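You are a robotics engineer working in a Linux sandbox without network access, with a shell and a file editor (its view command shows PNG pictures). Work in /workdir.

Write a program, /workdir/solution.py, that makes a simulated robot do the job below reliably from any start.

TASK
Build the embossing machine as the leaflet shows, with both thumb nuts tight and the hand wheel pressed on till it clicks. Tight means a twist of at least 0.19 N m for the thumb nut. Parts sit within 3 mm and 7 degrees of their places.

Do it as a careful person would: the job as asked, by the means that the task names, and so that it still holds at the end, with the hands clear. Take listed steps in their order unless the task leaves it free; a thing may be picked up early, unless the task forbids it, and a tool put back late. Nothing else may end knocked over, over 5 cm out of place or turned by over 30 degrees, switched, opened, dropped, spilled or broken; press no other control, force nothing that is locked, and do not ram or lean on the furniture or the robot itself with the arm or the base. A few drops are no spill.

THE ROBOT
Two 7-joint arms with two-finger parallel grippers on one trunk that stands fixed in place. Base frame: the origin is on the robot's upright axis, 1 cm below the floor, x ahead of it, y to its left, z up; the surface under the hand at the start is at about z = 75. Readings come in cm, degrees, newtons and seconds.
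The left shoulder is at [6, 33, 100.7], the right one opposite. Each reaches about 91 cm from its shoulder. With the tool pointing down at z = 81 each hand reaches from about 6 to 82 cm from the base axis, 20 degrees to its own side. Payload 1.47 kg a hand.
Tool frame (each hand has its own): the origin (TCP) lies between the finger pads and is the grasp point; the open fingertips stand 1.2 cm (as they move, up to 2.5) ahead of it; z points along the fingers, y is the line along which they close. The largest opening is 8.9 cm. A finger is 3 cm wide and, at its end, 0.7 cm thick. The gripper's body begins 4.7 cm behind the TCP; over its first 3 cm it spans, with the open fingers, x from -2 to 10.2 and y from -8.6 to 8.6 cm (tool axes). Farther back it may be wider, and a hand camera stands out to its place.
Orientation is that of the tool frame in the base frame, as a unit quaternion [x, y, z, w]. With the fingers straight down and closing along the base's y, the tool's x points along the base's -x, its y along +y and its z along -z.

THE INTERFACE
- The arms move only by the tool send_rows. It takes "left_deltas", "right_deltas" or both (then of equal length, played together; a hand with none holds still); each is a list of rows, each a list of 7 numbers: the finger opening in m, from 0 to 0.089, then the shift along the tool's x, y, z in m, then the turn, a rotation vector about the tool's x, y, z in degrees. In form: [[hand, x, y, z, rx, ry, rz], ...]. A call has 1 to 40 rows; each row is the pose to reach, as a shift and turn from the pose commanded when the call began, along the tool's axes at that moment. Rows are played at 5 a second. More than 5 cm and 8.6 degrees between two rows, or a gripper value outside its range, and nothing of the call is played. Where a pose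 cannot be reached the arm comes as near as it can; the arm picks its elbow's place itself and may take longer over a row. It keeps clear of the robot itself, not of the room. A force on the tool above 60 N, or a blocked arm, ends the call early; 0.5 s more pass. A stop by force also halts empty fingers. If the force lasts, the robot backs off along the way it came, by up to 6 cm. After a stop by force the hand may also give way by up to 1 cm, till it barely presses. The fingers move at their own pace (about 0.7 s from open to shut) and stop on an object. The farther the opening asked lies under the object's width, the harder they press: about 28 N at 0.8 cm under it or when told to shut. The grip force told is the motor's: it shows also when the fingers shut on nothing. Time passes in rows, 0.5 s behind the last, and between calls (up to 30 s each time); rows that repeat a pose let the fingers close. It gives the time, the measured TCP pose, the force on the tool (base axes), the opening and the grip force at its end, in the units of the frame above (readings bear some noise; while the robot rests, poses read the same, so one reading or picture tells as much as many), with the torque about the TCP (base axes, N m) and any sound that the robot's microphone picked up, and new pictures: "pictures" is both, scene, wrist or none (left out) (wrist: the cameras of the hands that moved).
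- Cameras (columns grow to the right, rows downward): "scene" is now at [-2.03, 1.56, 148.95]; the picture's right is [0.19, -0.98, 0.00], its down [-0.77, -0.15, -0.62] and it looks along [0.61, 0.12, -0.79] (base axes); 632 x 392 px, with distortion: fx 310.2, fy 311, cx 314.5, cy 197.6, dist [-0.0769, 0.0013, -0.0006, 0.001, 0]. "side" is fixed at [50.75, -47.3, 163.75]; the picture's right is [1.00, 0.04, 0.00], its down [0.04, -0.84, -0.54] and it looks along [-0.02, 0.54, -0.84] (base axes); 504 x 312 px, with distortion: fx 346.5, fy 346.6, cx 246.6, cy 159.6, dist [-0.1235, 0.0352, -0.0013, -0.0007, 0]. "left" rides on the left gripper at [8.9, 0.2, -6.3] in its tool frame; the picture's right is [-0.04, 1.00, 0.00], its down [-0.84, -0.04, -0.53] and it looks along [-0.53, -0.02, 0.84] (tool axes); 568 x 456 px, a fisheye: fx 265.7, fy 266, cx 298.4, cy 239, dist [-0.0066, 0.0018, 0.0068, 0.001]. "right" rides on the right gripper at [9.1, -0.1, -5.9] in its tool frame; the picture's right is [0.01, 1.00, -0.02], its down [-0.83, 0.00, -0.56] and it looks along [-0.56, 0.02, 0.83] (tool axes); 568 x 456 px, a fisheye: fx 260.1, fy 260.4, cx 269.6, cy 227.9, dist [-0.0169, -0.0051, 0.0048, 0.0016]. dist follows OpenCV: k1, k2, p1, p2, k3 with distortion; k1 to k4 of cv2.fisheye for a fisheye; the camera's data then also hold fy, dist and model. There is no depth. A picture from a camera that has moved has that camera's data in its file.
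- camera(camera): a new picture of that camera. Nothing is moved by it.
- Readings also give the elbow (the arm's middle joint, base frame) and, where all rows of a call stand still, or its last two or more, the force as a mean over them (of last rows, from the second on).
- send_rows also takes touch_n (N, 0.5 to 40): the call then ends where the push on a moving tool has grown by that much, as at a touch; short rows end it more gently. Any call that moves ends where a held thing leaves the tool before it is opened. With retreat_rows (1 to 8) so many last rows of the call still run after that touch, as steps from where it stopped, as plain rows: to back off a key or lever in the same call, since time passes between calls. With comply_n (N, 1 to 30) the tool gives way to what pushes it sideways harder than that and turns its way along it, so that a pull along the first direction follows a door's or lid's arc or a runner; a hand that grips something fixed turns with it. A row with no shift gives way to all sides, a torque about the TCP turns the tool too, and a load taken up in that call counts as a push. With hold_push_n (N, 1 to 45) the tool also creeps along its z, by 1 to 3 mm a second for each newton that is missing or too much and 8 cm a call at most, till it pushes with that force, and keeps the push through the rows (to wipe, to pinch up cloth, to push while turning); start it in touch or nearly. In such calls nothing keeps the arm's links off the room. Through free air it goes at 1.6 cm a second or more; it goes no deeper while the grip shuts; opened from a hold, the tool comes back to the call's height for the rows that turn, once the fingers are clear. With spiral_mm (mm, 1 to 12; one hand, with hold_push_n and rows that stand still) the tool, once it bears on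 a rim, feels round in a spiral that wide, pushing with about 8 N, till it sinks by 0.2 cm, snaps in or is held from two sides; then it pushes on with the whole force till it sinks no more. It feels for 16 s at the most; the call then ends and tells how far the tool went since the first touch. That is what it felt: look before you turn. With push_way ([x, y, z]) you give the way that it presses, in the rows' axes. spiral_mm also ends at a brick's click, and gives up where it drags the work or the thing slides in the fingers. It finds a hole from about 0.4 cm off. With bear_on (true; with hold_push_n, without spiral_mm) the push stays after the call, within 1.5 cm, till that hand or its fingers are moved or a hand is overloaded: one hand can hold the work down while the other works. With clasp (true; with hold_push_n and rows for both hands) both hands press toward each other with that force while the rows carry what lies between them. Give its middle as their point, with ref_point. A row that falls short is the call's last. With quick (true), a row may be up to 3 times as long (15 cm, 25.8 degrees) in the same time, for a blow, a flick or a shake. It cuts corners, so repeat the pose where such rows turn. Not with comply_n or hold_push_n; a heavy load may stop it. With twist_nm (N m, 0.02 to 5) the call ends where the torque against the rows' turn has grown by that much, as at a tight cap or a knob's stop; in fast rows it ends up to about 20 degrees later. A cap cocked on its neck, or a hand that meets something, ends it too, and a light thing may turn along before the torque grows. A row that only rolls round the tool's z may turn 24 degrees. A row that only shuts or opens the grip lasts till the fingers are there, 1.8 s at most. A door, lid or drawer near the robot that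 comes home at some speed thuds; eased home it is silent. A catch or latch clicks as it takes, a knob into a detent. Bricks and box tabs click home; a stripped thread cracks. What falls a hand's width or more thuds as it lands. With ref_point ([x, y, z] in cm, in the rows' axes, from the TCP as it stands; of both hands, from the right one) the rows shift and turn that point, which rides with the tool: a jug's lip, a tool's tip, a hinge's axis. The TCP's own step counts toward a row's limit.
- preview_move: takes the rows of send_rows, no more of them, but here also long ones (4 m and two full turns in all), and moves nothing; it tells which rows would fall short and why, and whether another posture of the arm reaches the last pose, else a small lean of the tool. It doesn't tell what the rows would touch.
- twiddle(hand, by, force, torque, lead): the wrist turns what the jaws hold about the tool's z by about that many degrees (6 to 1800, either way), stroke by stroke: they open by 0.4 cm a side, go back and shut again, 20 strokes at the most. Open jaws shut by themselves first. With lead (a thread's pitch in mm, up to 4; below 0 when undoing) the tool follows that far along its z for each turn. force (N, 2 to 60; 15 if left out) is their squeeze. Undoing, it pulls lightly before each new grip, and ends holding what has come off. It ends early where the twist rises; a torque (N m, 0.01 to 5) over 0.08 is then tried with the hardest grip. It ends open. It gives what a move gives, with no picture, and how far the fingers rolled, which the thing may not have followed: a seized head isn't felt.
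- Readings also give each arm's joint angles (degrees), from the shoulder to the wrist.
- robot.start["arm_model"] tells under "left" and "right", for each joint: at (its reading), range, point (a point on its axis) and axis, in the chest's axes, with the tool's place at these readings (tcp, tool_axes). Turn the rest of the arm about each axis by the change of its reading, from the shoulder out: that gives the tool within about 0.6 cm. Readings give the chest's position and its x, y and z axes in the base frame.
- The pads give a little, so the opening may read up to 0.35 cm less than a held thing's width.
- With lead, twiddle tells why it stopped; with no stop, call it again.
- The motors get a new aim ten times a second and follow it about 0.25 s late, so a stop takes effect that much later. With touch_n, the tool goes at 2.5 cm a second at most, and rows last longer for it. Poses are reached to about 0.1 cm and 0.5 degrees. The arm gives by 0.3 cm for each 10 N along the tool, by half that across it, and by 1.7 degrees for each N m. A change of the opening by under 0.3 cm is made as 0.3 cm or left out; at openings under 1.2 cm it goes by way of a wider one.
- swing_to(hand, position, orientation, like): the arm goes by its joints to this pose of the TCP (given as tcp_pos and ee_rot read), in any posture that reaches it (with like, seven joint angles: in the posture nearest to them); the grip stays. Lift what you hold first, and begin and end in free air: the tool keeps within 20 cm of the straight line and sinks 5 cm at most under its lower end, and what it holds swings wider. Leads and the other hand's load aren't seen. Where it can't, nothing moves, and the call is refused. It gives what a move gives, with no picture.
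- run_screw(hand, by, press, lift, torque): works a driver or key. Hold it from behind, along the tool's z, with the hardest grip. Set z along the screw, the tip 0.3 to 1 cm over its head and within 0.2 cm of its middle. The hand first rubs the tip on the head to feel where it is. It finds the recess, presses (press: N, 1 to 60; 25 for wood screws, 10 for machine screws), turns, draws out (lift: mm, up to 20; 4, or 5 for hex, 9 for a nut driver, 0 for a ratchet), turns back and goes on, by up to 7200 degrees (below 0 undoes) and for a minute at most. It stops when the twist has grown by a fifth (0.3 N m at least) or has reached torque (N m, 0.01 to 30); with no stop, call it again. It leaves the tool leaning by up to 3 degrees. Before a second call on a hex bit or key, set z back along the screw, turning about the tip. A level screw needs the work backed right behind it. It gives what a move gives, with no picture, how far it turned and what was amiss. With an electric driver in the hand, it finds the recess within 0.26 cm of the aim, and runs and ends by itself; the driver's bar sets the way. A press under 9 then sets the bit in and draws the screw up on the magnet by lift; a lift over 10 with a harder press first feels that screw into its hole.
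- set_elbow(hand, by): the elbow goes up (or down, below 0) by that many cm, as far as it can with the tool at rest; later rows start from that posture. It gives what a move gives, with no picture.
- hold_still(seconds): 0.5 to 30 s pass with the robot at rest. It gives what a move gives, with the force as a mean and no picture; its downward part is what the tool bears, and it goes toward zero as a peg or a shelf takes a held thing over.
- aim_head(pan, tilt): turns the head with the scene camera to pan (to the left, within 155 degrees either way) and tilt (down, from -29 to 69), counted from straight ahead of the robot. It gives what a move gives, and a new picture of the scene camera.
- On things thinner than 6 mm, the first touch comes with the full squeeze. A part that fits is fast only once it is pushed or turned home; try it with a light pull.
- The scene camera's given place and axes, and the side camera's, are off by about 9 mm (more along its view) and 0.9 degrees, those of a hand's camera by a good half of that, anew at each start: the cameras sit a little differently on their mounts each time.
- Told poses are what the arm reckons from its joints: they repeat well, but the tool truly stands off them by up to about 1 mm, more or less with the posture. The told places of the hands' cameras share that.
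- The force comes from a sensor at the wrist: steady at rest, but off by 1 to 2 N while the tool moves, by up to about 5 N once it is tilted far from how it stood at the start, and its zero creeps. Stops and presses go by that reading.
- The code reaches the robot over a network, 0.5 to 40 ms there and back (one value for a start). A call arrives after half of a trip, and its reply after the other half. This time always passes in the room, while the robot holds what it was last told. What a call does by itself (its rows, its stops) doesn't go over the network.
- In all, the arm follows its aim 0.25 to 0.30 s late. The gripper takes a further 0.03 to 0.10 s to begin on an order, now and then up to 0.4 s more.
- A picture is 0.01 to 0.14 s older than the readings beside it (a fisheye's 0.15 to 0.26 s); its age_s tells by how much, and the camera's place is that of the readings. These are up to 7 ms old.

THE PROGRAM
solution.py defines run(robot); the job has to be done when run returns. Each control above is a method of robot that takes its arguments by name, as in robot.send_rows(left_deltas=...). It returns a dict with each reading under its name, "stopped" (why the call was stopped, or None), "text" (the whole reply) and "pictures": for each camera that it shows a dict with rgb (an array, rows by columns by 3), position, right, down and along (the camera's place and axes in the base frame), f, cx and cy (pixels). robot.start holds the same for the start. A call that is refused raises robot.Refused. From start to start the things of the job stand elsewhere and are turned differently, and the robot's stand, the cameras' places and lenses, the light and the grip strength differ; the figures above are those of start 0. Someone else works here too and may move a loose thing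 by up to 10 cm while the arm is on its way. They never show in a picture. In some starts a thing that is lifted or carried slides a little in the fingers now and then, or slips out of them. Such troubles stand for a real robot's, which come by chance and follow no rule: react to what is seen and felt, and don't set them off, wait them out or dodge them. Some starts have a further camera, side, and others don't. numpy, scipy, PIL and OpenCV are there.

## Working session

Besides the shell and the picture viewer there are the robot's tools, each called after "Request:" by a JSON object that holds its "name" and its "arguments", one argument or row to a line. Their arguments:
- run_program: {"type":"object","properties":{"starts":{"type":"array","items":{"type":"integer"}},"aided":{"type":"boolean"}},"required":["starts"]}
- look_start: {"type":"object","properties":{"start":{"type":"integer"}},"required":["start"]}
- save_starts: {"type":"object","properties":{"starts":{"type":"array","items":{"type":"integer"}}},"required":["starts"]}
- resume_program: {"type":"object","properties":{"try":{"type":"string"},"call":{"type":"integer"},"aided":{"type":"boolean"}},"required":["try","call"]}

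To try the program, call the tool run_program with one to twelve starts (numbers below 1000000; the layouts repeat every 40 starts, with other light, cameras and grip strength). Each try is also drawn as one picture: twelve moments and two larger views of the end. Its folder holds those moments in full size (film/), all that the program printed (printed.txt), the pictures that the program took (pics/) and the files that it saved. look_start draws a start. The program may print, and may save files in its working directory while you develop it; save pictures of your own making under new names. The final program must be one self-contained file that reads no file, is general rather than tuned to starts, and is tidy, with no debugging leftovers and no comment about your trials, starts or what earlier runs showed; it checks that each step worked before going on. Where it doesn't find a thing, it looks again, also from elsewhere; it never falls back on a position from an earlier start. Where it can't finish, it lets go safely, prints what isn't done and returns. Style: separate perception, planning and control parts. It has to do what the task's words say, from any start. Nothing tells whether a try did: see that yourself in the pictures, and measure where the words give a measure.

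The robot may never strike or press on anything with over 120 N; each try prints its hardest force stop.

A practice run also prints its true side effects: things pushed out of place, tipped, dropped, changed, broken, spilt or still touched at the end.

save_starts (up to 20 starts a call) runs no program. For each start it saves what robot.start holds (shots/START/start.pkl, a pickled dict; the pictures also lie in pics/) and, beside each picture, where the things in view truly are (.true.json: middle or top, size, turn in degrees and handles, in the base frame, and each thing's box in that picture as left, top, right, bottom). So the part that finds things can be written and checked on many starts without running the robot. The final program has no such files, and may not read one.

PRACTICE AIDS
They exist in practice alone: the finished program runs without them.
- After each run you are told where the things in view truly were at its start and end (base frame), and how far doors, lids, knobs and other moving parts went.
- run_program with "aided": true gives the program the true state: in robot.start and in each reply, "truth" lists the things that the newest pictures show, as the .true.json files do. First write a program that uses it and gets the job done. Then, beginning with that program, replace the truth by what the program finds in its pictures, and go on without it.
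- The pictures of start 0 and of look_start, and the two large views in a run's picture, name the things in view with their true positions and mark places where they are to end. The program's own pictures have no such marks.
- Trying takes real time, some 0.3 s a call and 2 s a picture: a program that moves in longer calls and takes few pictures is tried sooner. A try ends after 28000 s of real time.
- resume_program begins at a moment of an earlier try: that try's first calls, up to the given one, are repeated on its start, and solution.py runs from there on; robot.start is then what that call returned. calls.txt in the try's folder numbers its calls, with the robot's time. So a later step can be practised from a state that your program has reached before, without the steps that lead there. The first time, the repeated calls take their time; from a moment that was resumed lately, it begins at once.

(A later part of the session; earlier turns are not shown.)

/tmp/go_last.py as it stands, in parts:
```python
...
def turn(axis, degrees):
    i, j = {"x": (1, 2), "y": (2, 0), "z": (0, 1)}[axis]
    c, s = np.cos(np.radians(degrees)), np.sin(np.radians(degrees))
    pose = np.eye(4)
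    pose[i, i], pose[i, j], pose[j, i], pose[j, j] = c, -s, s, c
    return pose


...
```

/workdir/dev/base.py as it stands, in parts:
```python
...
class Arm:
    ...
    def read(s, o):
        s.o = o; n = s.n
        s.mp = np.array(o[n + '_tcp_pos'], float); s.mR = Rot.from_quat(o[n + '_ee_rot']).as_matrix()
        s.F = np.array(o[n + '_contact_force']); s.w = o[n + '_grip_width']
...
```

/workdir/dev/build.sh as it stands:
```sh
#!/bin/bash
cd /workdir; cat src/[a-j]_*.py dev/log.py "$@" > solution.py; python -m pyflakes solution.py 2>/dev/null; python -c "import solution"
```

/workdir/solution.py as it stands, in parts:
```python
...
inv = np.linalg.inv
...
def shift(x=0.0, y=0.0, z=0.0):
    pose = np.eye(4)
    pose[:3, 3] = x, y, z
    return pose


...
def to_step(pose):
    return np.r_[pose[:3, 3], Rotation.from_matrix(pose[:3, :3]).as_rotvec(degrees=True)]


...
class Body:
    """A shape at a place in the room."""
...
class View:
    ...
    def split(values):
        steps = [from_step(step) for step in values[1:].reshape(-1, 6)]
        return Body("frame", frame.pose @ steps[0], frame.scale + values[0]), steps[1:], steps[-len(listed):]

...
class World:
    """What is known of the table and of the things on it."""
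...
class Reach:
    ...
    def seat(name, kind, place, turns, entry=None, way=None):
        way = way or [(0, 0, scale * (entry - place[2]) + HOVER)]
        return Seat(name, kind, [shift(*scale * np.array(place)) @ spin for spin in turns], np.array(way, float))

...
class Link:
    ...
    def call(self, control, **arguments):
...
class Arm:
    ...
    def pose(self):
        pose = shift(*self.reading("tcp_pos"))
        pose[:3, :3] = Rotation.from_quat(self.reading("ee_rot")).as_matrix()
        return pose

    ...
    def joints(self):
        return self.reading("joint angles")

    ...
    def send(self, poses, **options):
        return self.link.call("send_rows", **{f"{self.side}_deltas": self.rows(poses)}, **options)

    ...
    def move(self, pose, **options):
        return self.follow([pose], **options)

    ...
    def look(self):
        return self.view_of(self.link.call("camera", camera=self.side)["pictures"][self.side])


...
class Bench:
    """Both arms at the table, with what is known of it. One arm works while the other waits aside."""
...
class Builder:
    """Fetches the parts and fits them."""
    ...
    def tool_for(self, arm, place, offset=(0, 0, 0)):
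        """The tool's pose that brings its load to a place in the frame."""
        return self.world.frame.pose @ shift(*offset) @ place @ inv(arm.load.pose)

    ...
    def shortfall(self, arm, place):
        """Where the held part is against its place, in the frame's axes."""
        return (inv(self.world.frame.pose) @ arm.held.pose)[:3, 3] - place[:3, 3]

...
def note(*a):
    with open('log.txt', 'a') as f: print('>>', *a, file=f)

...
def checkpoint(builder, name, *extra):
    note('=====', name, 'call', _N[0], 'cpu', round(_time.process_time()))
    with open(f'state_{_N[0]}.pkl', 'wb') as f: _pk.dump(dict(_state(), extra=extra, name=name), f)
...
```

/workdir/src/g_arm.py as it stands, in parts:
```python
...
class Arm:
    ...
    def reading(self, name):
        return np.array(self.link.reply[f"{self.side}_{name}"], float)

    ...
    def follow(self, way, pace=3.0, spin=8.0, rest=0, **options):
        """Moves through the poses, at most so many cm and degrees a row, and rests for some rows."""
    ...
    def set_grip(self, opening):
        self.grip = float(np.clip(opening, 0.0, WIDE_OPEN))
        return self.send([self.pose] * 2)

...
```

```bash
cd /workdir && grep '>>' runs/012_start2/log.txt | sed 's/  */ /g' | cut -c4-150; grep -v '>>' runs/012_start2/log.txt | sed -n '48,62p' | cut -c1-330
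```

```text
===== surveyed call 38 cpu 28
===== long roller call 38 cpu 29
sight long roller 0.44 0.4 [-0.09 -0.08 -0.01 -0. 0.01 -0.06] true-est [-0.03 0.06 0.15] yaw -0.4 tilt 90
sight long roller 0.47 0.55 [ 0. 0.05 0. -0. 0.03 -0.31] true-est [-0.02 0.02 0.15] yaw -0.1 tilt 90
frame 0.7 [-0.05 0.02 -0. 0. 0. 0.05] true-est [ 0.07 0.01 -0.01] yaw -0.6 tilt 0
load 0.47 [ 0. -0.01 0.14 0.01 0.94 0.12] true-est [0.09 0.05 0.01] yaw 25.3 tilt 91
frame 0.75 [ 0.04 -0. 0. 0. 0. -0. ] true-est [ 0.03 0.01 -0.02] yaw -0.6 tilt 0
load 0.47 [-0. -0. 0.04 0.01 0.13 0.1 ] true-est [ 0.01 0.03 -0.03] yaw -31.8 tilt 90
===== long roller hover call 57 cpu 30
lower (0, 0) [-0.13 -0.06 6.12]
lower (0.1, 0) [0.08 0.03 6.4 ]
lower (-0.1, 0) [-0.11 -0. 0.04]
check 0.73 0.49 [-0.09 0.01 -0.01 -0.52 2.16 0.17] true-est [-0.27 0.03 -0.03] yaw -0.5 tilt 90
===== lower bearing block at the gear end call 65 cpu 30
sight block 0.64 0.56 [-0.05 -0.01 0. 0. 0. -1.5 ] true-est [ 0. -0.04 0.06] yaw -2.2 tilt 0
sight block 0.6 0.65 [-0.02 -0.02 0. 0. 0. -1.62] true-est [ 0.03 -0.03 0.06] yaw -0.6 tilt 0
frame 0.71 [-0.01 -0.04 -0.01 0. 0. -0.08] true-est [ 0.03 0.03 -0.04] yaw -0.4 tilt 0
load 0.62 [-0.04 -0.01 0.05 -0.01 1.85 -0.06] true-est [ 0.02 0.05 -0.03] yaw 0.5 tilt 0
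frame 0.68 [-0.03 -0.03 0.01 0. 0. 0.05] true-est [ 0.06 0.06 -0.05] yaw -0.5 tilt 0
load 0.63 [ 0.01 -0.01 -0. -0.01 1.28 -0.04] true-est [ 0.11 -0. -0.06] yaw 0.5 tilt 2
===== lower bearing block at the gear end hover call 81 cpu 32
lower (0, 0) [0.02 0.06 0.02]
check 0.66 0.76 [-0.09 -0.01 -0.04 0. -0.99 0.22] true-est [-0.01 0.01 -0.02] yaw -0.7 tilt 0
===== lower bearing block at the wheel end call 85 cpu 32
sight block 0.2 0.0 [-0.13 -0.07 0. 0. 0. 3.65] true-est [1.52 2.63 0.06] yaw -18.1 tilt 0
===== lower bearing block at the wheel end call 90 cpu 32
sight block 0.62 0.79 [ 0.01 -0.05 0. 0. 0. 1.16] true-est [-0. -0.07 0.06] yaw 0.8 tilt 0
sight block 0.63 0.6 [-0.01 -0.02 0. 0. 0. 0.62] true-est [-0.01 -0.05 0.06] yaw 0.1 tilt 0
sight block 0.72 0.67 [-0.22 -0. 0. 0. 0. -0.9 ] true-est [ 0.05 -0.07 0.07] yaw 0.9 tilt 0
sight block 0.69 0.63 [-0. -0.01 0. 0. 0. 0.46] true-est [ 0.06 -0.06 0.07] yaw 0.4 tilt 0
frame 0.74 [ 0.01 0.02 -0.01 0. 0. -0.26] true-est [ 0.04 0.02 -0.04] yaw -0.4 tilt 0
load 0.72 [ 0.14 -0.01 0.03 -0. -3.5 -0.06] true-est [ 0.08 0.07 -0. ] yaw -0.8 tilt 0
frame 0.7 [-0.02 0.02 -0. 0. 0. -0. ] true-est [ 0.06 0. -0.03] yaw -0.4 tilt 0
load 0.81 [ 0.01 -0. -0.01 0.04 -0.45 -0.05] true-est [ 0.08 0.1 -0.02] yaw -0.0 tilt 3
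===== lower bearing block at the wheel end hover call 126 cpu 35
lower (0, 0) [-0.02 -0.04 0.02]
check 0.72 0.73 [-0.12 0.02 0.01 1.28 -1.48 0.32] true-est [ 0.04 0.04 -0.02] yaw -0.4 tilt 2
===== short roller call 130 cpu 35
sight short roller 0.54 0.57 [-0.05 0.04 -0.15 2.15 0.42 0.06] true-est [-0.01 -0.07 0.17] yaw -0.3 tilt 90
sight short roller 0.49 0.58 [ 0.06 -0.08 0. 0. -0.02 -0.55] true-est [-0.09 -0.01 0.17] yaw 0.2 tilt 90
frame 0.81 [ 0.06 -0.03 -0. 0. 0. -0.1 ] true-est [ 0. 0.06 -0.04] yaw -0.3 tilt 0
load 0.52 [-0.07 -0. 0.12 0. -0.67 0.35] true-est [-0.06 -0. -0.01] yaw 5.0 tilt 89
frame 0.83 [0.01 0.03 0. 0. 0. 0.01] true-est [-0.01 0.02 -0.04] yaw -0.3 tilt 0
load 0.54 [-0.04 0.02 0.01 -0. 0.36 0.02] true-est [-0.03 0.02 -0.04] yaw -3.5 tilt 90
===== short roller hover call 150 cpu 36
lower (0, 0) [-0.19 0.04 0.47]
lower (0.1, 0) [-0.01 0.02 0.28]
check 0.76 0.75 [-0.09 0. -0.07 -0.02 0.12 -0.25] true-est [-0.18 0.02 -0.02] yaw -0.6 tilt 90
===== upper bearing block at the gear end call 156 cpu 36
sight block 0.59 0.69 [ 0.03 -0.07 0. 0. 0. 1.12] true-est [0.05 0.02 0.06] yaw 0.8 tilt 0
sight block 0.64 0.78 [-0.01 0.02 0. 0. 0. 0.11] true-est [ 0.07 -0. 0.06] yaw 0.7 tilt 0
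sight block 0.63 0.63 [-0.06 0.08 0. 0. 0. 0.05] true-est [0.04 0.04 0.07] yaw -0.0 tilt 0
sight block 0.61 0.55 [ 0. -0. 0. 0. 0. -0.18] true-est [0.04 0.04 0.07] yaw 0.1 tilt 0
frame 0.68 [-0.02 -0.06 -0. 0. 0. 0.04] true-est [-0.02 0.05 -0.04] yaw -0.6 tilt 0
load 0.73 [ 0.1 -0.01 -0.01 -0.01 -2.85 -0.04] true-est [0.08 0.05 0.06] yaw 1.1 tilt 0
frame 0.71 [-0.01 0.03 0. 0. 0. -0.03] true-est [-0.01 0.02 -0.05] yaw -0.6 tilt 0
load 0.63 [-0.09 -0.01 0.08 -0.03 4.39 -0.06] true-est [ 0.05 0.01 -0.01] yaw 0.8 tilt 3
frame 0.68 [-0. 0.01 -0.01 0. 0. 0.14] true-est [-0. 0.01 -0.03] yaw -0.7 tilt 0
load 0.69 [-0.05 -0.01 -0.05 -0.03 2.05 -0.01] true-est [ 0.05 -0.04 0. ] yaw 1.2 tilt 2
frame 0.66 [-0.02 -0.04 0. 0. 0. 0.01] true-est [ 0.02 0.04 -0.03] yaw -0.7 tilt 0
load 0.68 [ 0.01 0. 0.03 -0.02 -0.31 0.05] true-est [-0.02 -0.01 0. ] yaw 0.3 tilt 4
===== upper bearing block at the gear end hover call 192 cpu 39
lower (0, 0) [ 0.04 -0.07 1.93]
lower (0.1, 0) [0.06 0.09 0.01]
check 0.65 0.87 [-0.08 -0.04 -0.01 -0.21 -1.21 0.7 ] true-est [ 0.06 0.06 -0. ] yaw 1.2 tilt 0
===== upper bearing block at the wheel end call 198 cpu 39
sight block 0.64 0.52 [-0.05 -0.05 0. 0.06 -0.01 1.19] true-est [-0.04 0.03 0.2 ] yaw 0.7 tilt 0
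sight block 0.65 0.64 [-0.01 0.01 0. -0.03 0.01 -0.67] true-est [-0.03 0.03 0.2 ] yaw 1.4 tilt 0
frame 0.76 [ 0.03 0.06 -0.01 0. 0. -0.18] true-est [-0. -0.02 -0.03] yaw -0.6 tilt 0
load 0.55 [-0.02 -0. -0.08 0. 0.82 -0. ] true-est [0.02 0.02 0.18] yaw 1.3 tilt 3
frame 0.69 [ 0.01 -0.01 0. 0. 0. -0. ] true-est [-0.01 -0.01 -0.03] yaw -0.6 tilt 0
load 0.49 [ 0.12 -0.01 0.01 -0.01 -2.95 -0.04] true-est [-0.03 0.03 0.19] yaw 1.3 tilt 2
frame 0.72 [-0. -0.03 0. 0. 0. 0.06] true-est [-0.01 0.02 -0.03] yaw -0.6 tilt 0
load 0.65 [ 0.16 -0.01 0.03 -0.02 -4.41 -0.06] true-est [-0.12 0.06 0.12] yaw 1.3 tilt 5
frame 0.73 [-0.02 0.01 -0.01 0. 0. -0.03] true-est [ 0.01 0.01 -0.03] yaw -0.6 tilt 0
load 0.7 [ 0.03 -0.01 -0.02 -0.01 -0.62 -0.03] true-est [-0.14 0.01 0.15] yaw 1.5 tilt 10
===== upper bearing block at the wheel end hover call 224 cpu 44
lower (0, 0) [-0.02 -0.04 0.49]
lower (0.1, 0) [ 0.06 -0.05 0.03]
check 0.74 0.48 [-0.11 -0.08 -0.05 -0.88 0.54 0.78] true-est [-0.17 -0.01 0. ] yaw 1.4 tilt 1
===== top bridge call 230 cpu 44
sight bridge 0.74 0.72 [-0.01 0.07 -0.1 1.47 -0.21 -0.13] true-est [0.03 0.09 0.15] yaw 0.2 tilt 8
sight bridge 0.65 0.53 [ 0.06 0.01 0.05 -0.22 0.8 -0.1 ] true-est [0.09 0.12 0.09] yaw 0.3 tilt 8
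frame 0.69 [ 0.12 0.07 -0.01 0. 0. -0.13] true-est [-0.13 -0.1 -0.02] yaw -0.5 tilt 0
load 0.7 [-0.09 0.02 -0. 0.14 -0.49 -0.01] true-est [0.03 0.05 0.09] yaw 0.3 tilt 1
frame 0.73 [-0.1 -0.09 0. 0. 0. 0.12] true-est [-0.03 -0.01 -0.02] yaw -0.6 tilt 0
load 0.71 [-0.01 -0. 0.01 -0.04 -0.01 0.11] true-est [ 0.05 -0. 0.07] yaw 0.2 tilt 1
===== top bridge hover call 249 cpu 46
lower (0, 0) [-0.07 0.01 0.14]
check 0.72 0.59 [-0.07 -0.01 0.18 -1.21 0.41 0.31] true-est [ 0.06 -0.08 0.12] yaw 0.5 tilt 0
===== thumb nut at the gear end call 253 cpu 46
sight nut 0.75 0.68 [-0.03 0.04 0. 0. 0. 1.04] true-est [ 0.06 -0.07 -0.01] yaw 36.7 tilt 0
sight nut 0.74 0.74 [ 0.01 -0. 0. 0. 0. -0.27] true-est [ 0.07 -0.08 -0.01] yaw 37.0 tilt 0
frame 0.75 [ 0.11 -0.12 0.01 0. 0. -0.28] true-est [-0.06 0.04 -0.04] yaw -0.2 tilt 0
load 0.63 [ 0.01 0.02 0. 0.01 -0.72 0.02] true-est [0.04 0.01 0.05] yaw 37.4 tilt 0
frame 0.77 [-0.01 0.05 0. 0. 0. 0.36] true-est [-0.05 -0. -0.04] yaw -0.6 tilt 0
load 0.61 [ 0.01 0.01 -0.02 0.01 -0.04 0.01] true-est [0.02 0.02 0.01] yaw 37.4 tilt 1
===== thumb nut at the gear end hover call 269 cpu 47
#48 t=None camera right n=0 {'camera': 'right'} view 16 ['taken']
#49 t=146.1 send_rows right n=12 {'touch_n': 4.0} p=[54.8, 12.14, 78.76] F=[0.0, -0.09, -0.52] M=[-0.03, 0.02, 0.0] w=4.03/0.0 q=[39, 54, 3, 66, 2, 64, -34] 
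#50 t=147.7 send_rows right n=5 {'touch_n': 4.0} p=[54.65, 12.25, 78.39] F=[-0.15, -0.18, -0.59] M=[0.02, -0.01, 0.01] w=4.03/0.0 q=[40, 54, 3, 65, 1, 64, -34] 
#51 t=149.3 send_rows right n=2 {} p=[54.65, 12.25, 78.39] F=[-0.31, -0.15, -0.28] M=[-0.14, 0.0, 0.0] w=2.59/27.9 q=[40, 54, 3, 66, 1, 64, -34] 
#52 t=151.1 send_rows right n=6 {} p=[54.67, 12.24, 80.91] F=[-0.3, 0.2, -3.0] M=[-0.04, -0.04, 0.01] w=2.59/27.6 q=[40, 52, 3, 65, 1, 67, -34] 
#53 t=156.3 send_rows right n=23 {} p=[56.59, -12.76, 89.74] F=[-0.35, 0.0, -2.86] M=[-0.02, -0.07, 0.01] w=2.59/27.2 q=[24, 18, -3, 106, 1, 56, -37] 
#54 t=None camera right n=0 {'camera': 'right'} view 17 ['taken']
#55 t=158.0 send_rows right n=5 {} p=[56.68, -12.74, 87.13] F=[-0.15, -0.28, -2.74] M=[0.07, -0.03, 0.0] w=2.59/27.1 q=[24, 20, -2, 106, 1, 54, -37] 
#56 t=None camera right n=0 {'camera': 'right'} view 18 ['taken']
#57 t=159.3 send_rows right n=3 {} p=[56.69, -12.74, 87.11] F=[-0.03, 0.13, -2.6] M=[0.08, -0.05, 0.01] w=2.59/27.9 q=[24, 21, -3, 106, 0, 54, -37] 
#58 t=160.8 send_rows right n=38 {'touch_n': 4.0} p=[56.64, -12.61, 86.42] F=[0.9, 2.6, -3.0] M=[0.0, -0.05, 0.0] w=2.59/27.2 q=[27, 21, -5, 106, 1, 53, -38] ["stopped in row 5 (right hand): the force on the tool changed by as much as was asked; the commanded pose now lies on the row's line, as far along as the tool got"]
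#59 t=162.2 send_rows right n=4 {} p=[56.55, -12.79, 86.92] F=[1.0, 3.46, -1.67] M=[0.14, -0.12, 0.08] w=2.59/27.5 q=[26, 20, -5, 107, 2, 53, -38] 
#60 t=163.5 send_rows right n=37 {'touch_n': 4.0} p=[56.6, -12.85, 86.7] F=[-0.2, 1.9, -1.3] M=[0.12, -0.13, 0.07] w=2.59/27.9 q=[26, 21, -5, 107, 2, 53, -38] ["stopped in row 4 (right hand): the force on the tool changed by as much as was asked; the commanded pose now lies on the row's line, as far along as the tool got"]
#61 t=165.0 send_rows right n=5 {} p=[56.58, -12.82, 86.95] F=[-0.16, 0.09, -2.46] M=[0.0, -0.01, 0.0] w=2.59/27.5 q=[27, 21, -5, 106, 1, 54, -37] 
#62 t=172.8 send_rows right n=37 {'touch_n': 4.0} p=[56.69, -12.66, 80.34] F=[-0.3, -0.2, -2.8] M=[0.03, -0.04, 0.0] w=2.59/27.2 q=[26, 27, -4, 109, 2, 45, -38] ["stopped in row 36 (right hand): the force on the tool changed by as much as was asked; the commanded pose now lies on the row's line, as far along as the tool got"]
```

View /workdir/runs/012_start2/film.png

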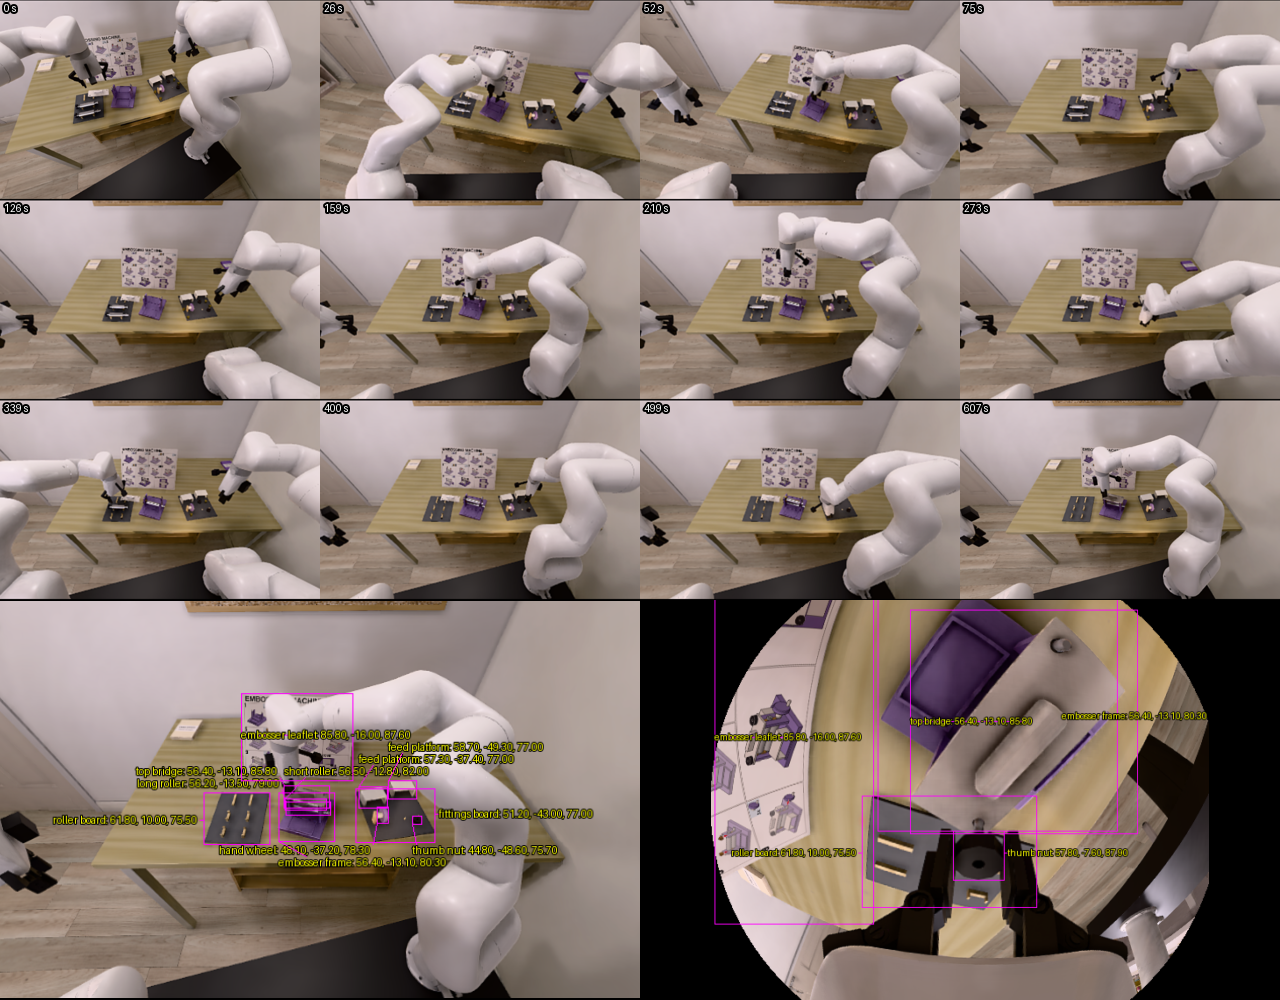

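```bash
cd /workdir && cat > dev/resume.sh <<'E'
#!/bin/bash
# dev/resume.sh run call script : build a solution.py that restores the state and runs script's go(builder, *extra)
cd /workdir; python - "$1" "$2" > /tmp/restore.py <<'P'
import sys,base64,zlib
d=base64.b64encode(zlib.compress(open(f'runs/{sys.argv[1]}/state_{sys.argv[2]}.pkl','rb').read()))
print(f'''
def run(robot):
    import base64, zlib
    d = _pk.loads(zlib.decompress(base64.b64decode({d!r}))); _N[0] = {sys.argv[2]} + 1
    robot.start.update(robot.hold_still(seconds=0.5)); robot.start['arm_model'] = d['model']
    bench = Bench(robot); w = bench.world = World(Body(*d['frame']), Body(*d['leaflet']))
    w.boards = [Body(*x) for x in d['boards']]; w.loose = [Body(*x) for x in d['loose']]; w.built = {{k: Body(*x) for k, x in d['built'].items()}}; w.edge = d['edge']; w.table = d['table']
    for s, a in d['arms'].items():
        bench.arms[s].__dict__.update(a); bench.arms[s].load = a['load'] and Body(*a['load'])
    bench.parked = {{bench.arms[s] for s in d['parked']}}
    go(Builder(bench), *d['extra'])
''')
P
dev/build.sh /tmp/restore.py $3
E
chmod +x dev/resume.sh; cat > /tmp/e.py <<'E'
def go(B, side, place):
    arm = B.bench.arms[side]; seat = B.seats[7]; P0 = arm.pose; cmd = np.zeros(3)
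    def step(d, n=3, rest=2, **o):
        nonlocal cmd
        P = arm.pose; arm.send([shift(*np.array(d) * min(1, (k + 1) / n)) @ P for k in range(n + rest)], **o); cmd += d
        note(d, o, 'err', arm.pose[:3, 3] - P0[:3, 3] - cmd, to_step(inv(P0) @ arm.pose)[3:], arm.joints[:3])
    step((0, 0, 3)); step((0, 0, 0))
    for k in range(3): step((0, 0, -.4))
    for k in range(3): step((0, 0, -.4), touch_n=4)
    for d in ((.1, 0, 0), (.1, 0, 0), (-.1, 0, 0), (-.1, 0, 0), (-.1, 0, 0), (0, .1, 0), (0, .1, 0), (0, -.1, 0), (0, -.1, 0), (.1, 0, 0)): step(d)
    step((0, 0, 0), rest=10)
    for k in range(2): arm.move(B.tool_for(arm, place, seat.way[0] - (0, 0, .3 * k)), pace=.2, rest=2)
    arm.move(B.tool_for(arm, place), pace=.1, touch_n=3); note('touch', B.shortfall(arm, place), arm.force)
    checkpoint(B, 'nut touch', side, place)
    for k in range(4):
        r = B.bench.link.call('twiddle', hand=side, by=360, lead=1.0, torque=0.25); note(r['text'][:400].split('time')[0], B.shortfall(arm, place), arm.force, arm.joints[6], arm.opening)
        arm.look(); note([t for t in _TRUTH[0] if t['name'] in ('thumb nut', 'embosser frame') and t['centre'][2] > 79])
E
dev/resume.sh 012_start2 269 /tmp/e.py; sed -n '266,272p' runs/012_start2/calls.txt
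```

```text
266 604.2 s camera
267 605.9 s send_rows
268 605.9 s camera
269 607.1 s send_rows
```

Request:
{"name": "resume_program", "arguments": {
  "try": "012_start2",
  "call": 269,
  "aided": true
}}

```text
start 2: the program ran to its end; ended at 680 s after 31 calls; force stops 0; side effects: emb nut0 is still touched; picture: runs/013_start2/film.png
truly, at the start (base frame, cm): long roller middle [54.4, 11.5, 77.1], turned 165.0 degrees; short roller middle [61.0, 10.5, 77.1], turned 165.0 degrees; top bridge middle [68.3, 1.4, 76.6], turned 74.0 degrees; bearing block middle [49.3, -32.6, 76.0], turned -147.0 degrees; bearing block middle [42.5, -33.0, 76.0], turned -79.0 degrees; bearing block middle [52.1, -50.3, 76.0], turned -118.0 degrees; bearing block middle [47.6, -51.1, 76.0], turned -87.0 degrees; feed platform middle [57.3, -37.4, 77.0], turned -90.0 degrees; feed platform middle [58.7, -49.3, 77.0], turned 82.0 degrees; thumb nut middle [53.0, -45.8, 75.7], turned 130.0 degrees; thumb nut middle [44.9, -48.6, 75.7], turned -13.0 degrees; hand wheel middle [48.1, -37.2, 78.3], turned 86.0 degrees; embosser frame middle [56.6, -12.8, 80.3], turned -122.0 degrees; fittings board middle [51.2, -43.0, 77.0], turned -94.0 degrees; roller board middle [61.8, 10.0, 75.5], turned -105.0 degrees; embosser leaflet middle [85.8, -16.0, 87.6], turned -109.0 degrees
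truly, at the end (base frame, cm): long roller middle [57.0, -13.3, 79.0], turned 147.0 degrees; short roller middle [57.5, -12.7, 82.0], turned 147.0 degrees; top bridge middle [57.2, -12.8, 85.8], turned -123.0 degrees; bearing block middle [60.1, -8.6, 80.5], turned 57.0 degrees; bearing block middle [54.5, -17.1, 83.5], turned -123.0 degrees; bearing block middle [60.1, -8.6, 83.5], turned 57.0 degrees; bearing block middle [54.5, -17.2, 80.5], turned -123.0 degrees; feed platform middle [57.3, -37.4, 77.0], turned -90.0 degrees; feed platform middle [58.7, -49.3, 77.0], turned 82.0 degrees; thumb nut middle [58.9, -7.4, 86.5], turned -18.0 degrees; thumb nut middle [44.8, -48.6, 75.7], turned -17.0 degrees; hand wheel middle [48.1, -37.2, 78.3], turned 86.0 degrees; embosser frame middle [57.3, -12.9, 80.3], turned -123.0 degrees; roller board middle [61.8, 10.0, 75.5], turned -105.0 degrees; embosser leaflet middle [85.8, -16.0, 87.6], turned -109.0 degrees; fittings board middle [51.2, -43.0, 77.0], turned -94.0 degrees
```

```bash
cd /workdir && cat > dev/last.sh <<'E'
#!/bin/bash
d=$(ls -dt /workdir/runs/*/ | head -1); echo $d; grep -E "${1:->>}" $d/log.txt | sed 's/  */ /g; s/^>> //; s/: the force on the tool changed by as much as was asked; the commanded pose now lies on the row.s line, as far along as the tool got/ touch/' | cut -c1-${2:-400}
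E
chmod +x dev/last.sh; dev/last.sh '>>|twiddle' 600
```

```text
/workdir/runs/013_start2/
(0, 0, 3) {} err [-0.07 -0.01 -0.03] [0. 0. 0.] [21.9 21.8 4.7]
(0, 0, 0) {} err [-0.07 -0.01 -0.04] [0. 0. 0.] [21.9 21.8 4.7]
(0, 0, -0.4) {} err [-0.03 -0.01 -0.02] [0. 0. 0.] [21.9 22.1 4.7]
(0, 0, -0.4) {} err [-0.03 0. -0.04] [0. 0. 0.] [21.9 22.3 4.7]
(0, 0, -0.4) {} err [-0.02 0.02 -0.07] [0. 0. 0.] [22. 22.5 4.6]
(0, 0, -0.4) {'touch_n': 4} err [-0.03 0. -0.02] [0. 0. 0.] [22. 22.7 4.6]
(0, 0, -0.4) {'touch_n': 4} err [-0.03 -0.01 0.02] [0. 0. 0.] [22. 22.9 4.6]
(0, 0, -0.4) {'touch_n': 4} err [-0.04 0. -0.03] [0. 0. 0.] [22. 23.2 4.6]
(0.1, 0, 0) {} err [-0.01 -0.01 -0.04] [0. 0. 0.] [22. 23.3 4.6]
(0.1, 0, 0) {} err [-0.03 -0.03 -0.06] [0. 0. 0.] [21.9 23.5 4.5]
(-0.1, 0, 0) {} err [-0.05 0.02 -0.05] [0. 0. 0.] [22. 23.3 4.6]
(-0.1, 0, 0) {} err [-0.04 0.02 -0.05] [0. 0. 0.] [22. 23.2 4.6]
(-0.1, 0, 0) {} err [-0.03 -0.05 -0.04] [0. 0. 0.] [22. 22.9 4.6]
(0, 0.1, 0) {} err [-0.01 -0.05 -0.06] [0. 0. 0.] [22.1 23.1 4.6]
(0, 0.1, 0) {} err [-0. -0.06 -0.07] [0. 0. 0.] [22.1 23.2 4.6]
(0, -0.1, 0) {} err [-0.02 -0.07 -0.04] [0. 0. 0.] [22.1 23.1 4.6]
(0, -0.1, 0) {} err [-0.04 -0.04 -0.05] [0. 0. 0.] [22. 23. 4.6]
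(0.1, 0, 0) {} err [-0.02 -0.08 -0.06] [0. 0. 0.] [22. 23.1 4.5]
(0, 0, 0) {} err [-0.02 -0.08 -0.06] [0. 0. 0.] [22. 23.1 4.5]
touch [0. 0.02 0.73] [-0.5 0.5 -0.1]
===== nut touch call 292 cpu 1
#293 t=673.5 twiddle right n=0 {'by': 360, 'lead': 1.0, 'torque': 0.25} p=[58.04, -7.77, 89.77] F=[-0.54, -0.31, 1.05] M=[-0.04, -0.11, 0.01] w=0.0/22.5 q=[7, 26, 22, 96, -11, 61, -12] ['fingers rolled: 50.0', 'strokes: 1', 'stopped: the grip shut on nothing']
[0.02 0.29 1.81] [-0.54 -0.31 1.05] -11.6 0.0
[{'name': 'thumb nut', 'centre': [58.9, -7.4, 86.5], 'size': [2.7, 2.7, 1.5], 'yaw': -18.0, 'tilt': 0, 'foot_top_z': [85.8, 87.3]}, {'name': 'embosser frame', 'centre': [57.3, -12.9, 80.3], 'size': [14.6, 17.6, 11.9], 'yaw': -123.0, 'tilt': 0, 'foot_top_z': [74.4, 86.3]}]
#295 t=675.6 twiddle right n=0 {'by': 360, 'lead': 1.0, 'torque': 0.25} p=[58.04, -7.77, 89.78] F=[-0.66, 0.08, 0.1] M=[0.0, -0.07, 0.02] w=0.0/21.9 q=[7, 26, 22, 96, -11, 61, -12] ['fingers rolled: 0.0', 'strokes: 0', 'stopped: the jaws are shut, and hold nothing']
[0.02 0.29 1.82] [-0.66 0.08 0.1 ] -11.6 0.0
[{'name': 'thumb nut', 'centre': [58.9, -7.4, 86.5], 'size': [2.7, 2.7, 1.5], 'yaw': -18.0, 'tilt': 0, 'foot_top_z': [85.8, 87.3]}, {'name': 'embosser frame', 'centre': [57.3, -12.9, 80.3], 'size': [14.6, 17.6, 11.9], 'yaw': -123.0, 'tilt': 0, 'foot_top_z': [74.4, 86.3]}]
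#297 t=677.7 twiddle right n=0 {'by': 360, 'lead': 1.0, 'torque': 0.25} p=[58.04, -7.77, 89.78] F=[-0.65, 0.08, 0.1] M=[-0.04, -0.07, 0.01] w=0.0/22.1 q=[7, 26, 22, 96, -11, 61, -12] ['fingers rolled: 0.0', 'strokes: 0', 'stopped: the jaws are shut, and hold nothing']
[0.02 0.29 1.82] [-0.65 0.08 0.1 ] -11.6 0.0
[{'name': 'thumb nut', 'centre': [58.9, -7.4, 86.5], 'size': [2.7, 2.7, 1.5], 'yaw': -18.0, 'tilt': 0, 'foot_top_z': [85.8, 87.3]}, {'name': 'embosser frame', 'centre': [57.3, -12.9, 80.3], 'size': [14.6, 17.6, 11.9], 'yaw': -123.0, 'tilt': 0, 'foot_top_z': [74.4, 86.3]}]
#299 t=679.8 twiddle right n=0 {'by': 360, 'lead': 1.0, 'torque': 0.25} p=[58.04, -7.77, 89.78] F=[-0.61, 0.05, 0.12] M=[0.01, -0.08, 0.02] w=0.0/22.5 q=[7, 26, 22, 96, -11, 61, -12] ['fingers rolled: 0.0', 'strokes: 0', 'stopped: the jaws are shut, and hold nothing']
[0.02 0.29 1.82] [-0.61 0.05 0.12] -11.6 0.0
[{'name': 'thumb nut', 'centre': [58.9, -7.4, 86.5], 'size': [2.7, 2.7, 1.5], 'yaw': -18.0, 'tilt': 0, 'foot_top_z': [85.8, 87.3]}, {'name': 'embosser frame', 'centre': [57.3, -12.9, 80.3], 'size': [14.6, 17.6, 11.9], 'yaw': -123.0, 'tilt': 0, 'foot_top_z': [74.4, 86.3]}]
```

```bash
cd /workdir && cat > /tmp/e.py <<'E'
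def go(B, side, place):
    arm = B.bench.arms[side]; seat = B.seats[7]; note(arm.reach.limits[6], arm.reach.roll_sense, arm.joints, B.world.scale)
    def tr(): arm.look(); note([(t['centre'], t['yaw'], t['tilt']) for t in _TRUTH[0] if t['name'] in ('thumb nut', 'embosser frame', 'top bridge') and t['centre'][2] > 79])
    def st(s): note(s, B.shortfall(arm, place), arm.force, arm.reading('ft_torque'), arm.joints[[2, 6]], arm.opening, arm.link.reply['stopped'], arm.link.reply.get('sound'))
    arm.move(B.tool_for(arm, place), pace=.1, touch_n=3); st('touch'); tr(); w = arm.opening
    for stroke in range(6):
        while arm.joints[6] * arm.reach.roll_sense < 90:
            P = arm.pose
            r = arm.send([P @ turn('z', 12 * min(k + 1, 6)) for k in range(8)], hold_push_n=4., twist_nm=.12); st('turn')
            if r['stopped']: break
        tr()
        if r['stopped']: break
        P = arm.pose; arm.set_grip(w + .5); U = shift(z=2) @ P
        arm.follow([U] + [U @ turn('z', -72 * k) for k in range(1, 5)], spin=20, rest=1); arm.move(P @ turn('z', 72), pace=.4, touch_n=4, rest=2); st('back'); arm.set_grip(w - .9); st('shut')
    checkpoint(B, 'nut snug', side, place)
    for k in range(6):
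        P = arm.pose; arm.send([P @ turn('z', 2)] * 4); st('tighten')
        if abs(arm.reading('ft_torque')[2]) > .3: break
    tr()
E
dev/resume.sh 012_start2 269 /tmp/e.py
```

```text
(no output)
```

Request:
{"name": "resume_program", "arguments": {
  "try": "012_start2",
  "call": 269,
  "aided": true
}}

```text
start 2: the program crashed; ended at 612 s after 4 calls; force stops 0; side effects: emb nut0 is still touched; picture: runs/014_start2/film.png
truly, at the start (base frame, cm): long roller middle [54.4, 11.5, 77.1], turned 165.0 degrees; short roller middle [61.0, 10.5, 77.1], turned 165.0 degrees; top bridge middle [68.3, 1.4, 76.6], turned 74.0 degrees; bearing block middle [49.3, -32.6, 76.0], turned -147.0 degrees; bearing block middle [42.5, -33.0, 76.0], turned -79.0 degrees; bearing block middle [52.1, -50.3, 76.0], turned -118.0 degrees; bearing block middle [47.6, -51.1, 76.0], turned -87.0 degrees; feed platform middle [57.3, -37.4, 77.0], turned -90.0 degrees; feed platform middle [58.7, -49.3, 77.0], turned 82.0 degrees; thumb nut middle [53.0, -45.8, 75.7], turned 130.0 degrees; thumb nut middle [44.9, -48.6, 75.7], turned -13.0 degrees; hand wheel middle [48.1, -37.2, 78.3], turned 86.0 degrees; embosser frame middle [56.6, -12.8, 80.3], turned -122.0 degrees; fittings board middle [51.2, -43.0, 77.0], turned -94.0 degrees; roller board middle [61.8, 10.0, 75.5], turned -105.0 degrees; embosser leaflet middle [85.8, -16.0, 87.6], turned -109.0 degrees
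truly, at the end (base frame, cm): long roller middle [56.2, -13.5, 79.0], turned 149.0 degrees; short roller middle [56.5, -12.8, 82.0], turned 148.0 degrees; top bridge middle [56.4, -13.1, 85.8], turned -121.0 degrees; feed platform middle [57.3, -37.4, 77.0], turned -90.0 degrees; feed platform middle [58.7, -49.3, 77.0], turned 82.0 degrees; thumb nut middle [57.7, -7.6, 86.6], turned 42.0 degrees; thumb nut middle [44.8, -48.6, 75.7], turned -17.0 degrees; hand wheel middle [48.1, -37.2, 78.3], turned 86.0 degrees; embosser frame middle [56.4, -13.1, 80.3], turned -121.0 degrees; roller board middle [61.8, 10.0, 75.5], turned -105.0 degrees; embosser leaflet middle [85.8, -16.0, 87.6], turned -109.0 degrees; fittings board middle [51.2, -43.0, 77.0], turned -94.0 degrees
Traceback (most recent call last):
  File "solution.py", line 1796, in run
    go(Builder(bench), *d['extra'])
    ~~^^^^^^^^^^^^^^^^^^^^^^^^^^^^^
  File "solution.py", line 1809, in go
    if r['stopped']: break
       ^
UnboundLocalError: cannot access local variable 'r' where it is not associated with a value
```

```bash
cd /workdir && dev/last.sh '>>' 300
```

```text
/workdir/runs/014_start2/
[-175. 175.] 1.0 [ 21.9 23.6 4.7 97.2 -1.4 59. 112.3] 1.0126884310710615
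touch [-0.01 -0.01 0.71] [-0.2 0.1 -0.4] [ 0. -0.06 0.01] [ 4.6 112.4] 2.66 stopped in row 14 (right hand) touch None
[([56.4, -13.1, 85.8], -121.0, 0), ([57.7, -7.6, 86.6], 42.0, 0), ([56.4, -13.1, 80.3], -121.0, 0)]
[([56.4, -13.1, 85.8], -121.0, 0), ([57.7, -7.6, 86.6], 42.0, 0), ([56.4, -13.1, 80.3], -121.0, 0)]
```

```bash
cd /workdir && sed -i "s/    for stroke in range(6):/    r = {'stopped': None}\n    for stroke in range(9):/" /tmp/e.py; dev/resume.sh 012_start2 269 /tmp/e.py
```

```text
(no output)
```

Request:
{"name": "resume_program", "arguments": {
  "try": "012_start2",
  "call": 269,
  "aided": true
}}

```text
start 2: the program ran to its end; ended at 759 s after 83 calls; force stops 0; side effects: emb nut0 is still touched; picture: runs/015_start2/film.png
truly, at the start (base frame, cm): long roller middle [54.4, 11.5, 77.1], turned 165.0 degrees; short roller middle [61.0, 10.5, 77.1], turned 165.0 degrees; top bridge middle [68.3, 1.4, 76.6], turned 74.0 degrees; bearing block middle [49.3, -32.6, 76.0], turned -147.0 degrees; bearing block middle [42.5, -33.0, 76.0], turned -79.0 degrees; bearing block middle [52.1, -50.3, 76.0], turned -118.0 degrees; bearing block middle [47.6, -51.1, 76.0], turned -87.0 degrees; feed platform middle [57.3, -37.4, 77.0], turned -90.0 degrees; feed platform middle [58.7, -49.3, 77.0], turned 82.0 degrees; thumb nut middle [53.0, -45.8, 75.7], turned 130.0 degrees; thumb nut middle [44.9, -48.6, 75.7], turned -13.0 degrees; hand wheel middle [48.1, -37.2, 78.3], turned 86.0 degrees; embosser frame middle [56.6, -12.8, 80.3], turned -122.0 degrees; fittings board middle [51.2, -43.0, 77.0], turned -94.0 degrees; roller board middle [61.8, 10.0, 75.5], turned -105.0 degrees; embosser leaflet middle [85.8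, -16.0, 87.6], turned -109.0 degrees
truly, at the end (base frame, cm): long roller middle [56.2, -13.5, 79.0], turned 148.0 degrees; short roller middle [56.6, -12.9, 82.0], turned 148.0 degrees; top bridge middle [56.4, -13.2, 85.8], turned -121.0 degrees; bearing block middle [59.1, -8.7, 80.5], turned 59.0 degrees; bearing block middle [53.7, -17.5, 80.5], turned -122.0 degrees; feed platform middle [57.3, -37.4, 77.0], turned -90.0 degrees; feed platform middle [58.7, -49.3, 77.0], turned 82.0 degrees; thumb nut middle [57.8, -7.6, 85.9], turned -61.0 degrees; thumb nut middle [44.8, -48.6, 75.7], turned -17.0 degrees; hand wheel middle [48.1, -37.2, 78.3], turned 86.0 degrees; embosser frame middle [56.4, -13.2, 80.3], turned -122.0 degrees; roller board middle [61.8, 10.0, 75.5], turned -105.0 degrees; embosser leaflet middle [85.8, -16.0, 87.6], turned -109.0 degrees; fittings board middle [51.2, -43.0, 77.0], turned -94.0 degrees
```

```bash
cd /workdir && dev/last.sh '>>' 220
```

```text
/workdir/runs/015_start2/
[-175. 175.] 1.0 [ 21.9 23.6 4.7 97.2 -1.4 59. 112.3] 1.0126884310710615
touch [-0. -0.01 0.71] [-1.1 -0.2 0. ] [-0.02 -0.06 0. ] [ 4.6 112.4] 2.66 stopped in row 15 (right hand) touch None
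[([56.4, -13.1, 85.8], -121.0, 0), ([57.7, -7.6, 86.6], 42.0, 0), ([56.4, -13.1, 80.3], -121.0, 0)]
[([56.4, -13.1, 85.8], -121.0, 0), ([57.7, -7.6, 86.6], 42.0, 0), ([56.4, -13.1, 80.3], -121.0, 0)]
back [ 0.02 -0.05 0.72] [-0.44 0.21 -0.28] [-0.03 -0.08 0.02] [ 50. -158.3] 3.18 None None
shut [ 0.01 -0.07 0.72] [-0.59 0.21 -0.23] [ 0.02 -0.07 0.01] [ 50. -158.3] 2.55 None None
turn [-0.03 -0.08 0.7 ] [-2.22 0.17 3.82] [-0.1 -0.04 0. ] [ 36.6 -92.3] 2.55 None None
turn [-0.08 -0.07 0.68] [-4.07 -1.09 4.34] [-0.08 -0.17 0.01] [ 23.6 -24.6] 2.55 None None
turn [-0.08 -0.01 0.65] [-2.78 0.26 4.32] [-0.62 -0.18 0.02] [11.3 43.6] 2.55 None None
turn [-0.05 -0.01 0.63] [-3.37 -0.84 3.74] [-0.07 -0.14 0.01] [ -0.2 111.2] 2.55 None None
[([56.4, -13.1, 85.8], -121.0, 0), ([57.7, -7.6, 86.5], 115.0, 0), ([56.4, -13.1, 80.3], -121.0, 0)]
back [0.05 0.01 0.61] [-0.81 0.23 -0.11] [-0.02 -0.16 0.01] [ 43.7 -161.1] 3.15 None None
shut [ 0.03 -0.04 0.62] [-1.2 0.72 -0.22] [-0.03 -0.12 0.03] [ 43.9 -161.3] 2.74 None None
turn [ 0.01 -0.08 0.59] [-3.21 -0.64 4.63] [-0.02 -0.06 0.03] [ 30.9 -94.4] 2.74 None None
turn [-0.06 -0.06 0.54] [-4.05 -0.28 3.72] [-0.14 -0.43 0.02] [ 18.5 -26.7] 2.74 None None
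turn [-0.06 -0.02 0.52] [-2.96 -0.53 4.25] [-0.33 0.03 0. ] [ 6.8 41.6] 2.74 None None
turn [-0.03 -0. 0.49] [-4.08 -0.81 4.18] [ 0.12 -0.27 0.02] [ -4.6 109.6] 2.74 None None
[([56.4, -13.2, 85.8], -121.0, 0), ([57.7, -7.6, 86.4], -173.0, 0), ([56.4, -13.1, 80.3], -121.0, 0)]
back [-0.03 0. 0.42] [-0.88 -0.26 -0.21] [ 0.01 -0.16 0.02] [ 39.7 -162.6] 3.11 None None
shut [-0.04 -0.02 0.42] [-0.91 0.05 -0.2 ] [ 0.01 -0.09 0.03] [ 39.9 -162.8] 2.63 None None
turn [-0.03 -0.03 0.4 ] [-3.61 -1.4 3.37] [ 0.02 -0.3 0.03] [ 27.3 -95.6] 2.63 None None
turn [-0.05 -0.01 0.32] [-3.6 -1.25 3.69] [-0.12 -0.28 0.03] [ 15.2 -27.2] 2.59 None None
turn [-0.06 0.01 0.29] [-3.02 -0.75 3.53] [-0.07 -0.12 0.02] [ 3.8 40.9] 2.59 None None
turn [-0.04 0.02 0.29] [-4.22 -1.6 4.37] [-0.14 -0.24 0.03] [ -7.5 109.2] 2.59 None None
[([56.4, -13.2, 85.8], -121.0, 0), ([57.8, -7.6, 86.3], -104.0, 0), ([56.4, -13.1, 80.3], -121.0, 0)]
back [ 0. -0.01 0.28] [-0.91 0.15 -0.04] [-0.02 -0.16 0. ] [ 37.2 -163.6] 3.18 None None
shut [-0.02 0.01 0.29] [-0.85 0.08 0.05] [-0.01 -0.15 0.04] [ 37.2 -163.4] 2.66 None None
turn [-0.01 -0.01 0.26] [-2.51 -0.55 3.51] [-0.2 -0.09 0.04] [ 24.7 -95.7] 2.66 None None
turn [-0.03 -0.03 0.23] [-3.13 -0.95 3.03] [-0.08 -0.18 0.02] [ 13.1 -28.1] 2.66 None None
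turn [-0.05 -0. 0.19] [-3.16 -0.72 4.12] [-0.31 -0.2 0.04] [ 1.8 40.6] 2.66 None None
turn [-0.04 0.01 0.16] [-2.98 -1.06 3.4 ] [-0.05 -0.05 0.03] [ -9.3 108.4] 2.66 None None
[([56.4, -13.2, 85.8], -121.0, 0), ([57.8, -7.6, 86.2], -32.0, 0), ([56.4, -13.1, 80.3], -121.0, 0)]
back [0.05 0.04 0.17] [-0.77 0.02 -0.3 ] [-0.02 -0.13 0.01] [ 35. -163.9] 3.15 None None
shut [0.03 0. 0.19] [-1.03 0.69 -0.03] [ 0.01 -0.14 0. ] [ 35. -163.9] 2.66 None None
turn [-0.02 -0.05 0.16] [-1.68 1.65 3.66] [-0.04 -0.04 0. ] [ 23. -96.6] 2.66 None None
turn [-0.08 -0.03 0.13] [-1.96 1.47 3.74] [-0.02 -0.04 0.03] [ 11.3 -28.3] 2.66 None None
turn [-0.07 0.05 0.08] [-2.58 0.47 3.63] [-0.01 -0.03 0.02] [ 0.2 40. ] 2.66 None None
turn [-0.03 0.06 0.05] [-2.99 -0.03 3.98] [-0.04 -0.07 -0.02] [-11. 108.4] 2.66 None None
[([56.4, -13.2, 85.8], -121.0, 0), ([57.8, -7.6, 86.2], 39.0, 0), ([56.4, -13.2, 80.3], -121.0, 0)]
back [-0. 0.02 0.05] [-0.92 -0.11 -0.2 ] [ 0.03 -0.13 0.01] [ 33.8 -163.8] 3.15 None None
shut [-0.01 0.01 0.07] [-0.89 -0.12 -0.09] [ 0.02 -0.11 0.01] [ 33.9 -163.8] 2.59 None None
turn [-0.04 -0.03 0.04] [-1.85 -0.35 4.41] [-0.29 0. 0.03] [ 21.7 -96. ] 2.55 None None
turn [-0.1 -0.01 0.01] [-2.21 0.03 4.12] [-0.08 -0.07 0.01] [ 10.5 -28.3] 2.55 None None
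turn [-0.07 0.03 -0.03] [-2.76 -0.43 3.57] [-0.4 -0.22 0.03] [-0.8 40.3] 2.55 None None
turn [-0.01 0.03 -0.06] [-0.8 0.39 3.89] [-0.22 0.22 0.01] [-12. 108.7] 2.55 None None
[([56.4, -13.2, 85.8], -121.0, 0), ([57.8, -7.6, 86.1], 113.0, 0), ([56.4, -13.2, 80.3], -121.0, 0)]
back [ 0.03 -0.01 0.01] [-0.9 -0.05 0.04] [ 0.01 -0.15 0.02] [ 33.1 -163.2] 3.11 None None
shut [ 0.04 -0.01 0.02] [-0.92 -0.17 0.3 ] [-0.03 -0.12 0.03] [ 33.1 -163.2] 2.74 None None
turn [-0.02 -0.07 -0.01] [-2.14 -1.08 3.65] [-0.01 0. 0.02] [ 21.2 -95.8] 2.74 None None
turn [-0.07 -0.02 -0.03] [-1.51 0.31 4.34] [-0.03 -0.01 0.01] [ 9.8 -27.9] 2.74 None None
turn [-0.06 0.05 -0.06] [-2.43 -0.99 4.87] [-0.03 -0.06 0.02] [-1.5 40.5] 2.74 None None
turn [ 0.03 0.06 -0.06] [-3. -1.08 4.39] [-0.08 -0.11 0.02] [-12.7 108.8] 2.74 None None
[([56.4, -13.2, 85.8], -121.0, 0), ([57.8, -7.6, 86.0], -175.0, 0), ([56.4, -13.2, 80.3], -121.0, 0)]
back [ 0.09 0.04 -0.06] [-0.97 -0.32 -0.03] [ 0.04 -0.15 0.01] [ 32.8 -163.6] 3.11 None None
shut [ 0.03 -0. -0.05] [-0.9 1.01 0.02] [ 0.27 -0.18 -0.01] [ 32.9 -163.6] 2.59 None None
turn [-0.02 -0.04 -0.08] [-1.53 1.96 3.09] [ 0.07 -0.17 0.03] [ 20.8 -95.8] 2.59 None None
turn [-0.08 -0.02 -0.1 ] [-1.62 1.73 4.29] [ 0.04 -0.09 0.02] [ 9.4 -27.9] 2.59 None None
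turn [-0.07 0.01 -0.11] [-1.74 1.51 3.93] [ 0.21 -0.23 0.02] [-1.8 40.3] 2.59 None None
turn [-0.06 0.03 -0.11] [0.9 2.7 0. ] [ 0.01 0. -0.13] [-4.6 57.8] 2.59 stopped in row 3 (right hand): the torque grew by the amount asked; the commanded pose is now the measured one None
[([56.4, -13.2, 85.8], -121.0, 0), ([57.8, -7.6, 85.9], -50.0, 0), ([56.4, -13.2, 80.3], -121.0, 0)]
===== nut snug call 345 cpu 1
tighten [-0.06 0.03 -0.12] [-0.56 1.01 0.56] [ 0.19 -0.3 0.16] [-4.8 59. ] 2.59 None None
tighten [-0.05 0.04 -0.12] [-0.64 0.03 0.72] [-0.06 0.12 0.11] [-5.1 60.9] 2.59 None None
tighten [-0.05 0.04 -0.13] [-0.77 -0.18 0.73] [-0.12 0.12 0.17] [-5.4 63. ] 2.59 None None
tighten [-0.05 0.04 -0.14] [-0.7 -0.2 0.36] [-0.14 0.12 0.11] [-5.7 64.7] 2.59 None None
tighten [-0.05 0.03 -0.15] [-0.66 -0.31 0.43] [-0.03 -0.05 0.12] [-6. 66.6] 2.59 None None
tighten [-0.04 0.04 -0.16] [-0.81 -0.14 0.4 ] [ 0.02 -0.31 0.19] [-6.3 68.4] 2.59 None None
[([56.4, -13.2, 85.8], -121.0, 0), ([57.8, -7.6, 85.9], -61.0, 0), ([56.4, -13.2, 80.3], -122.0, 0)]
```

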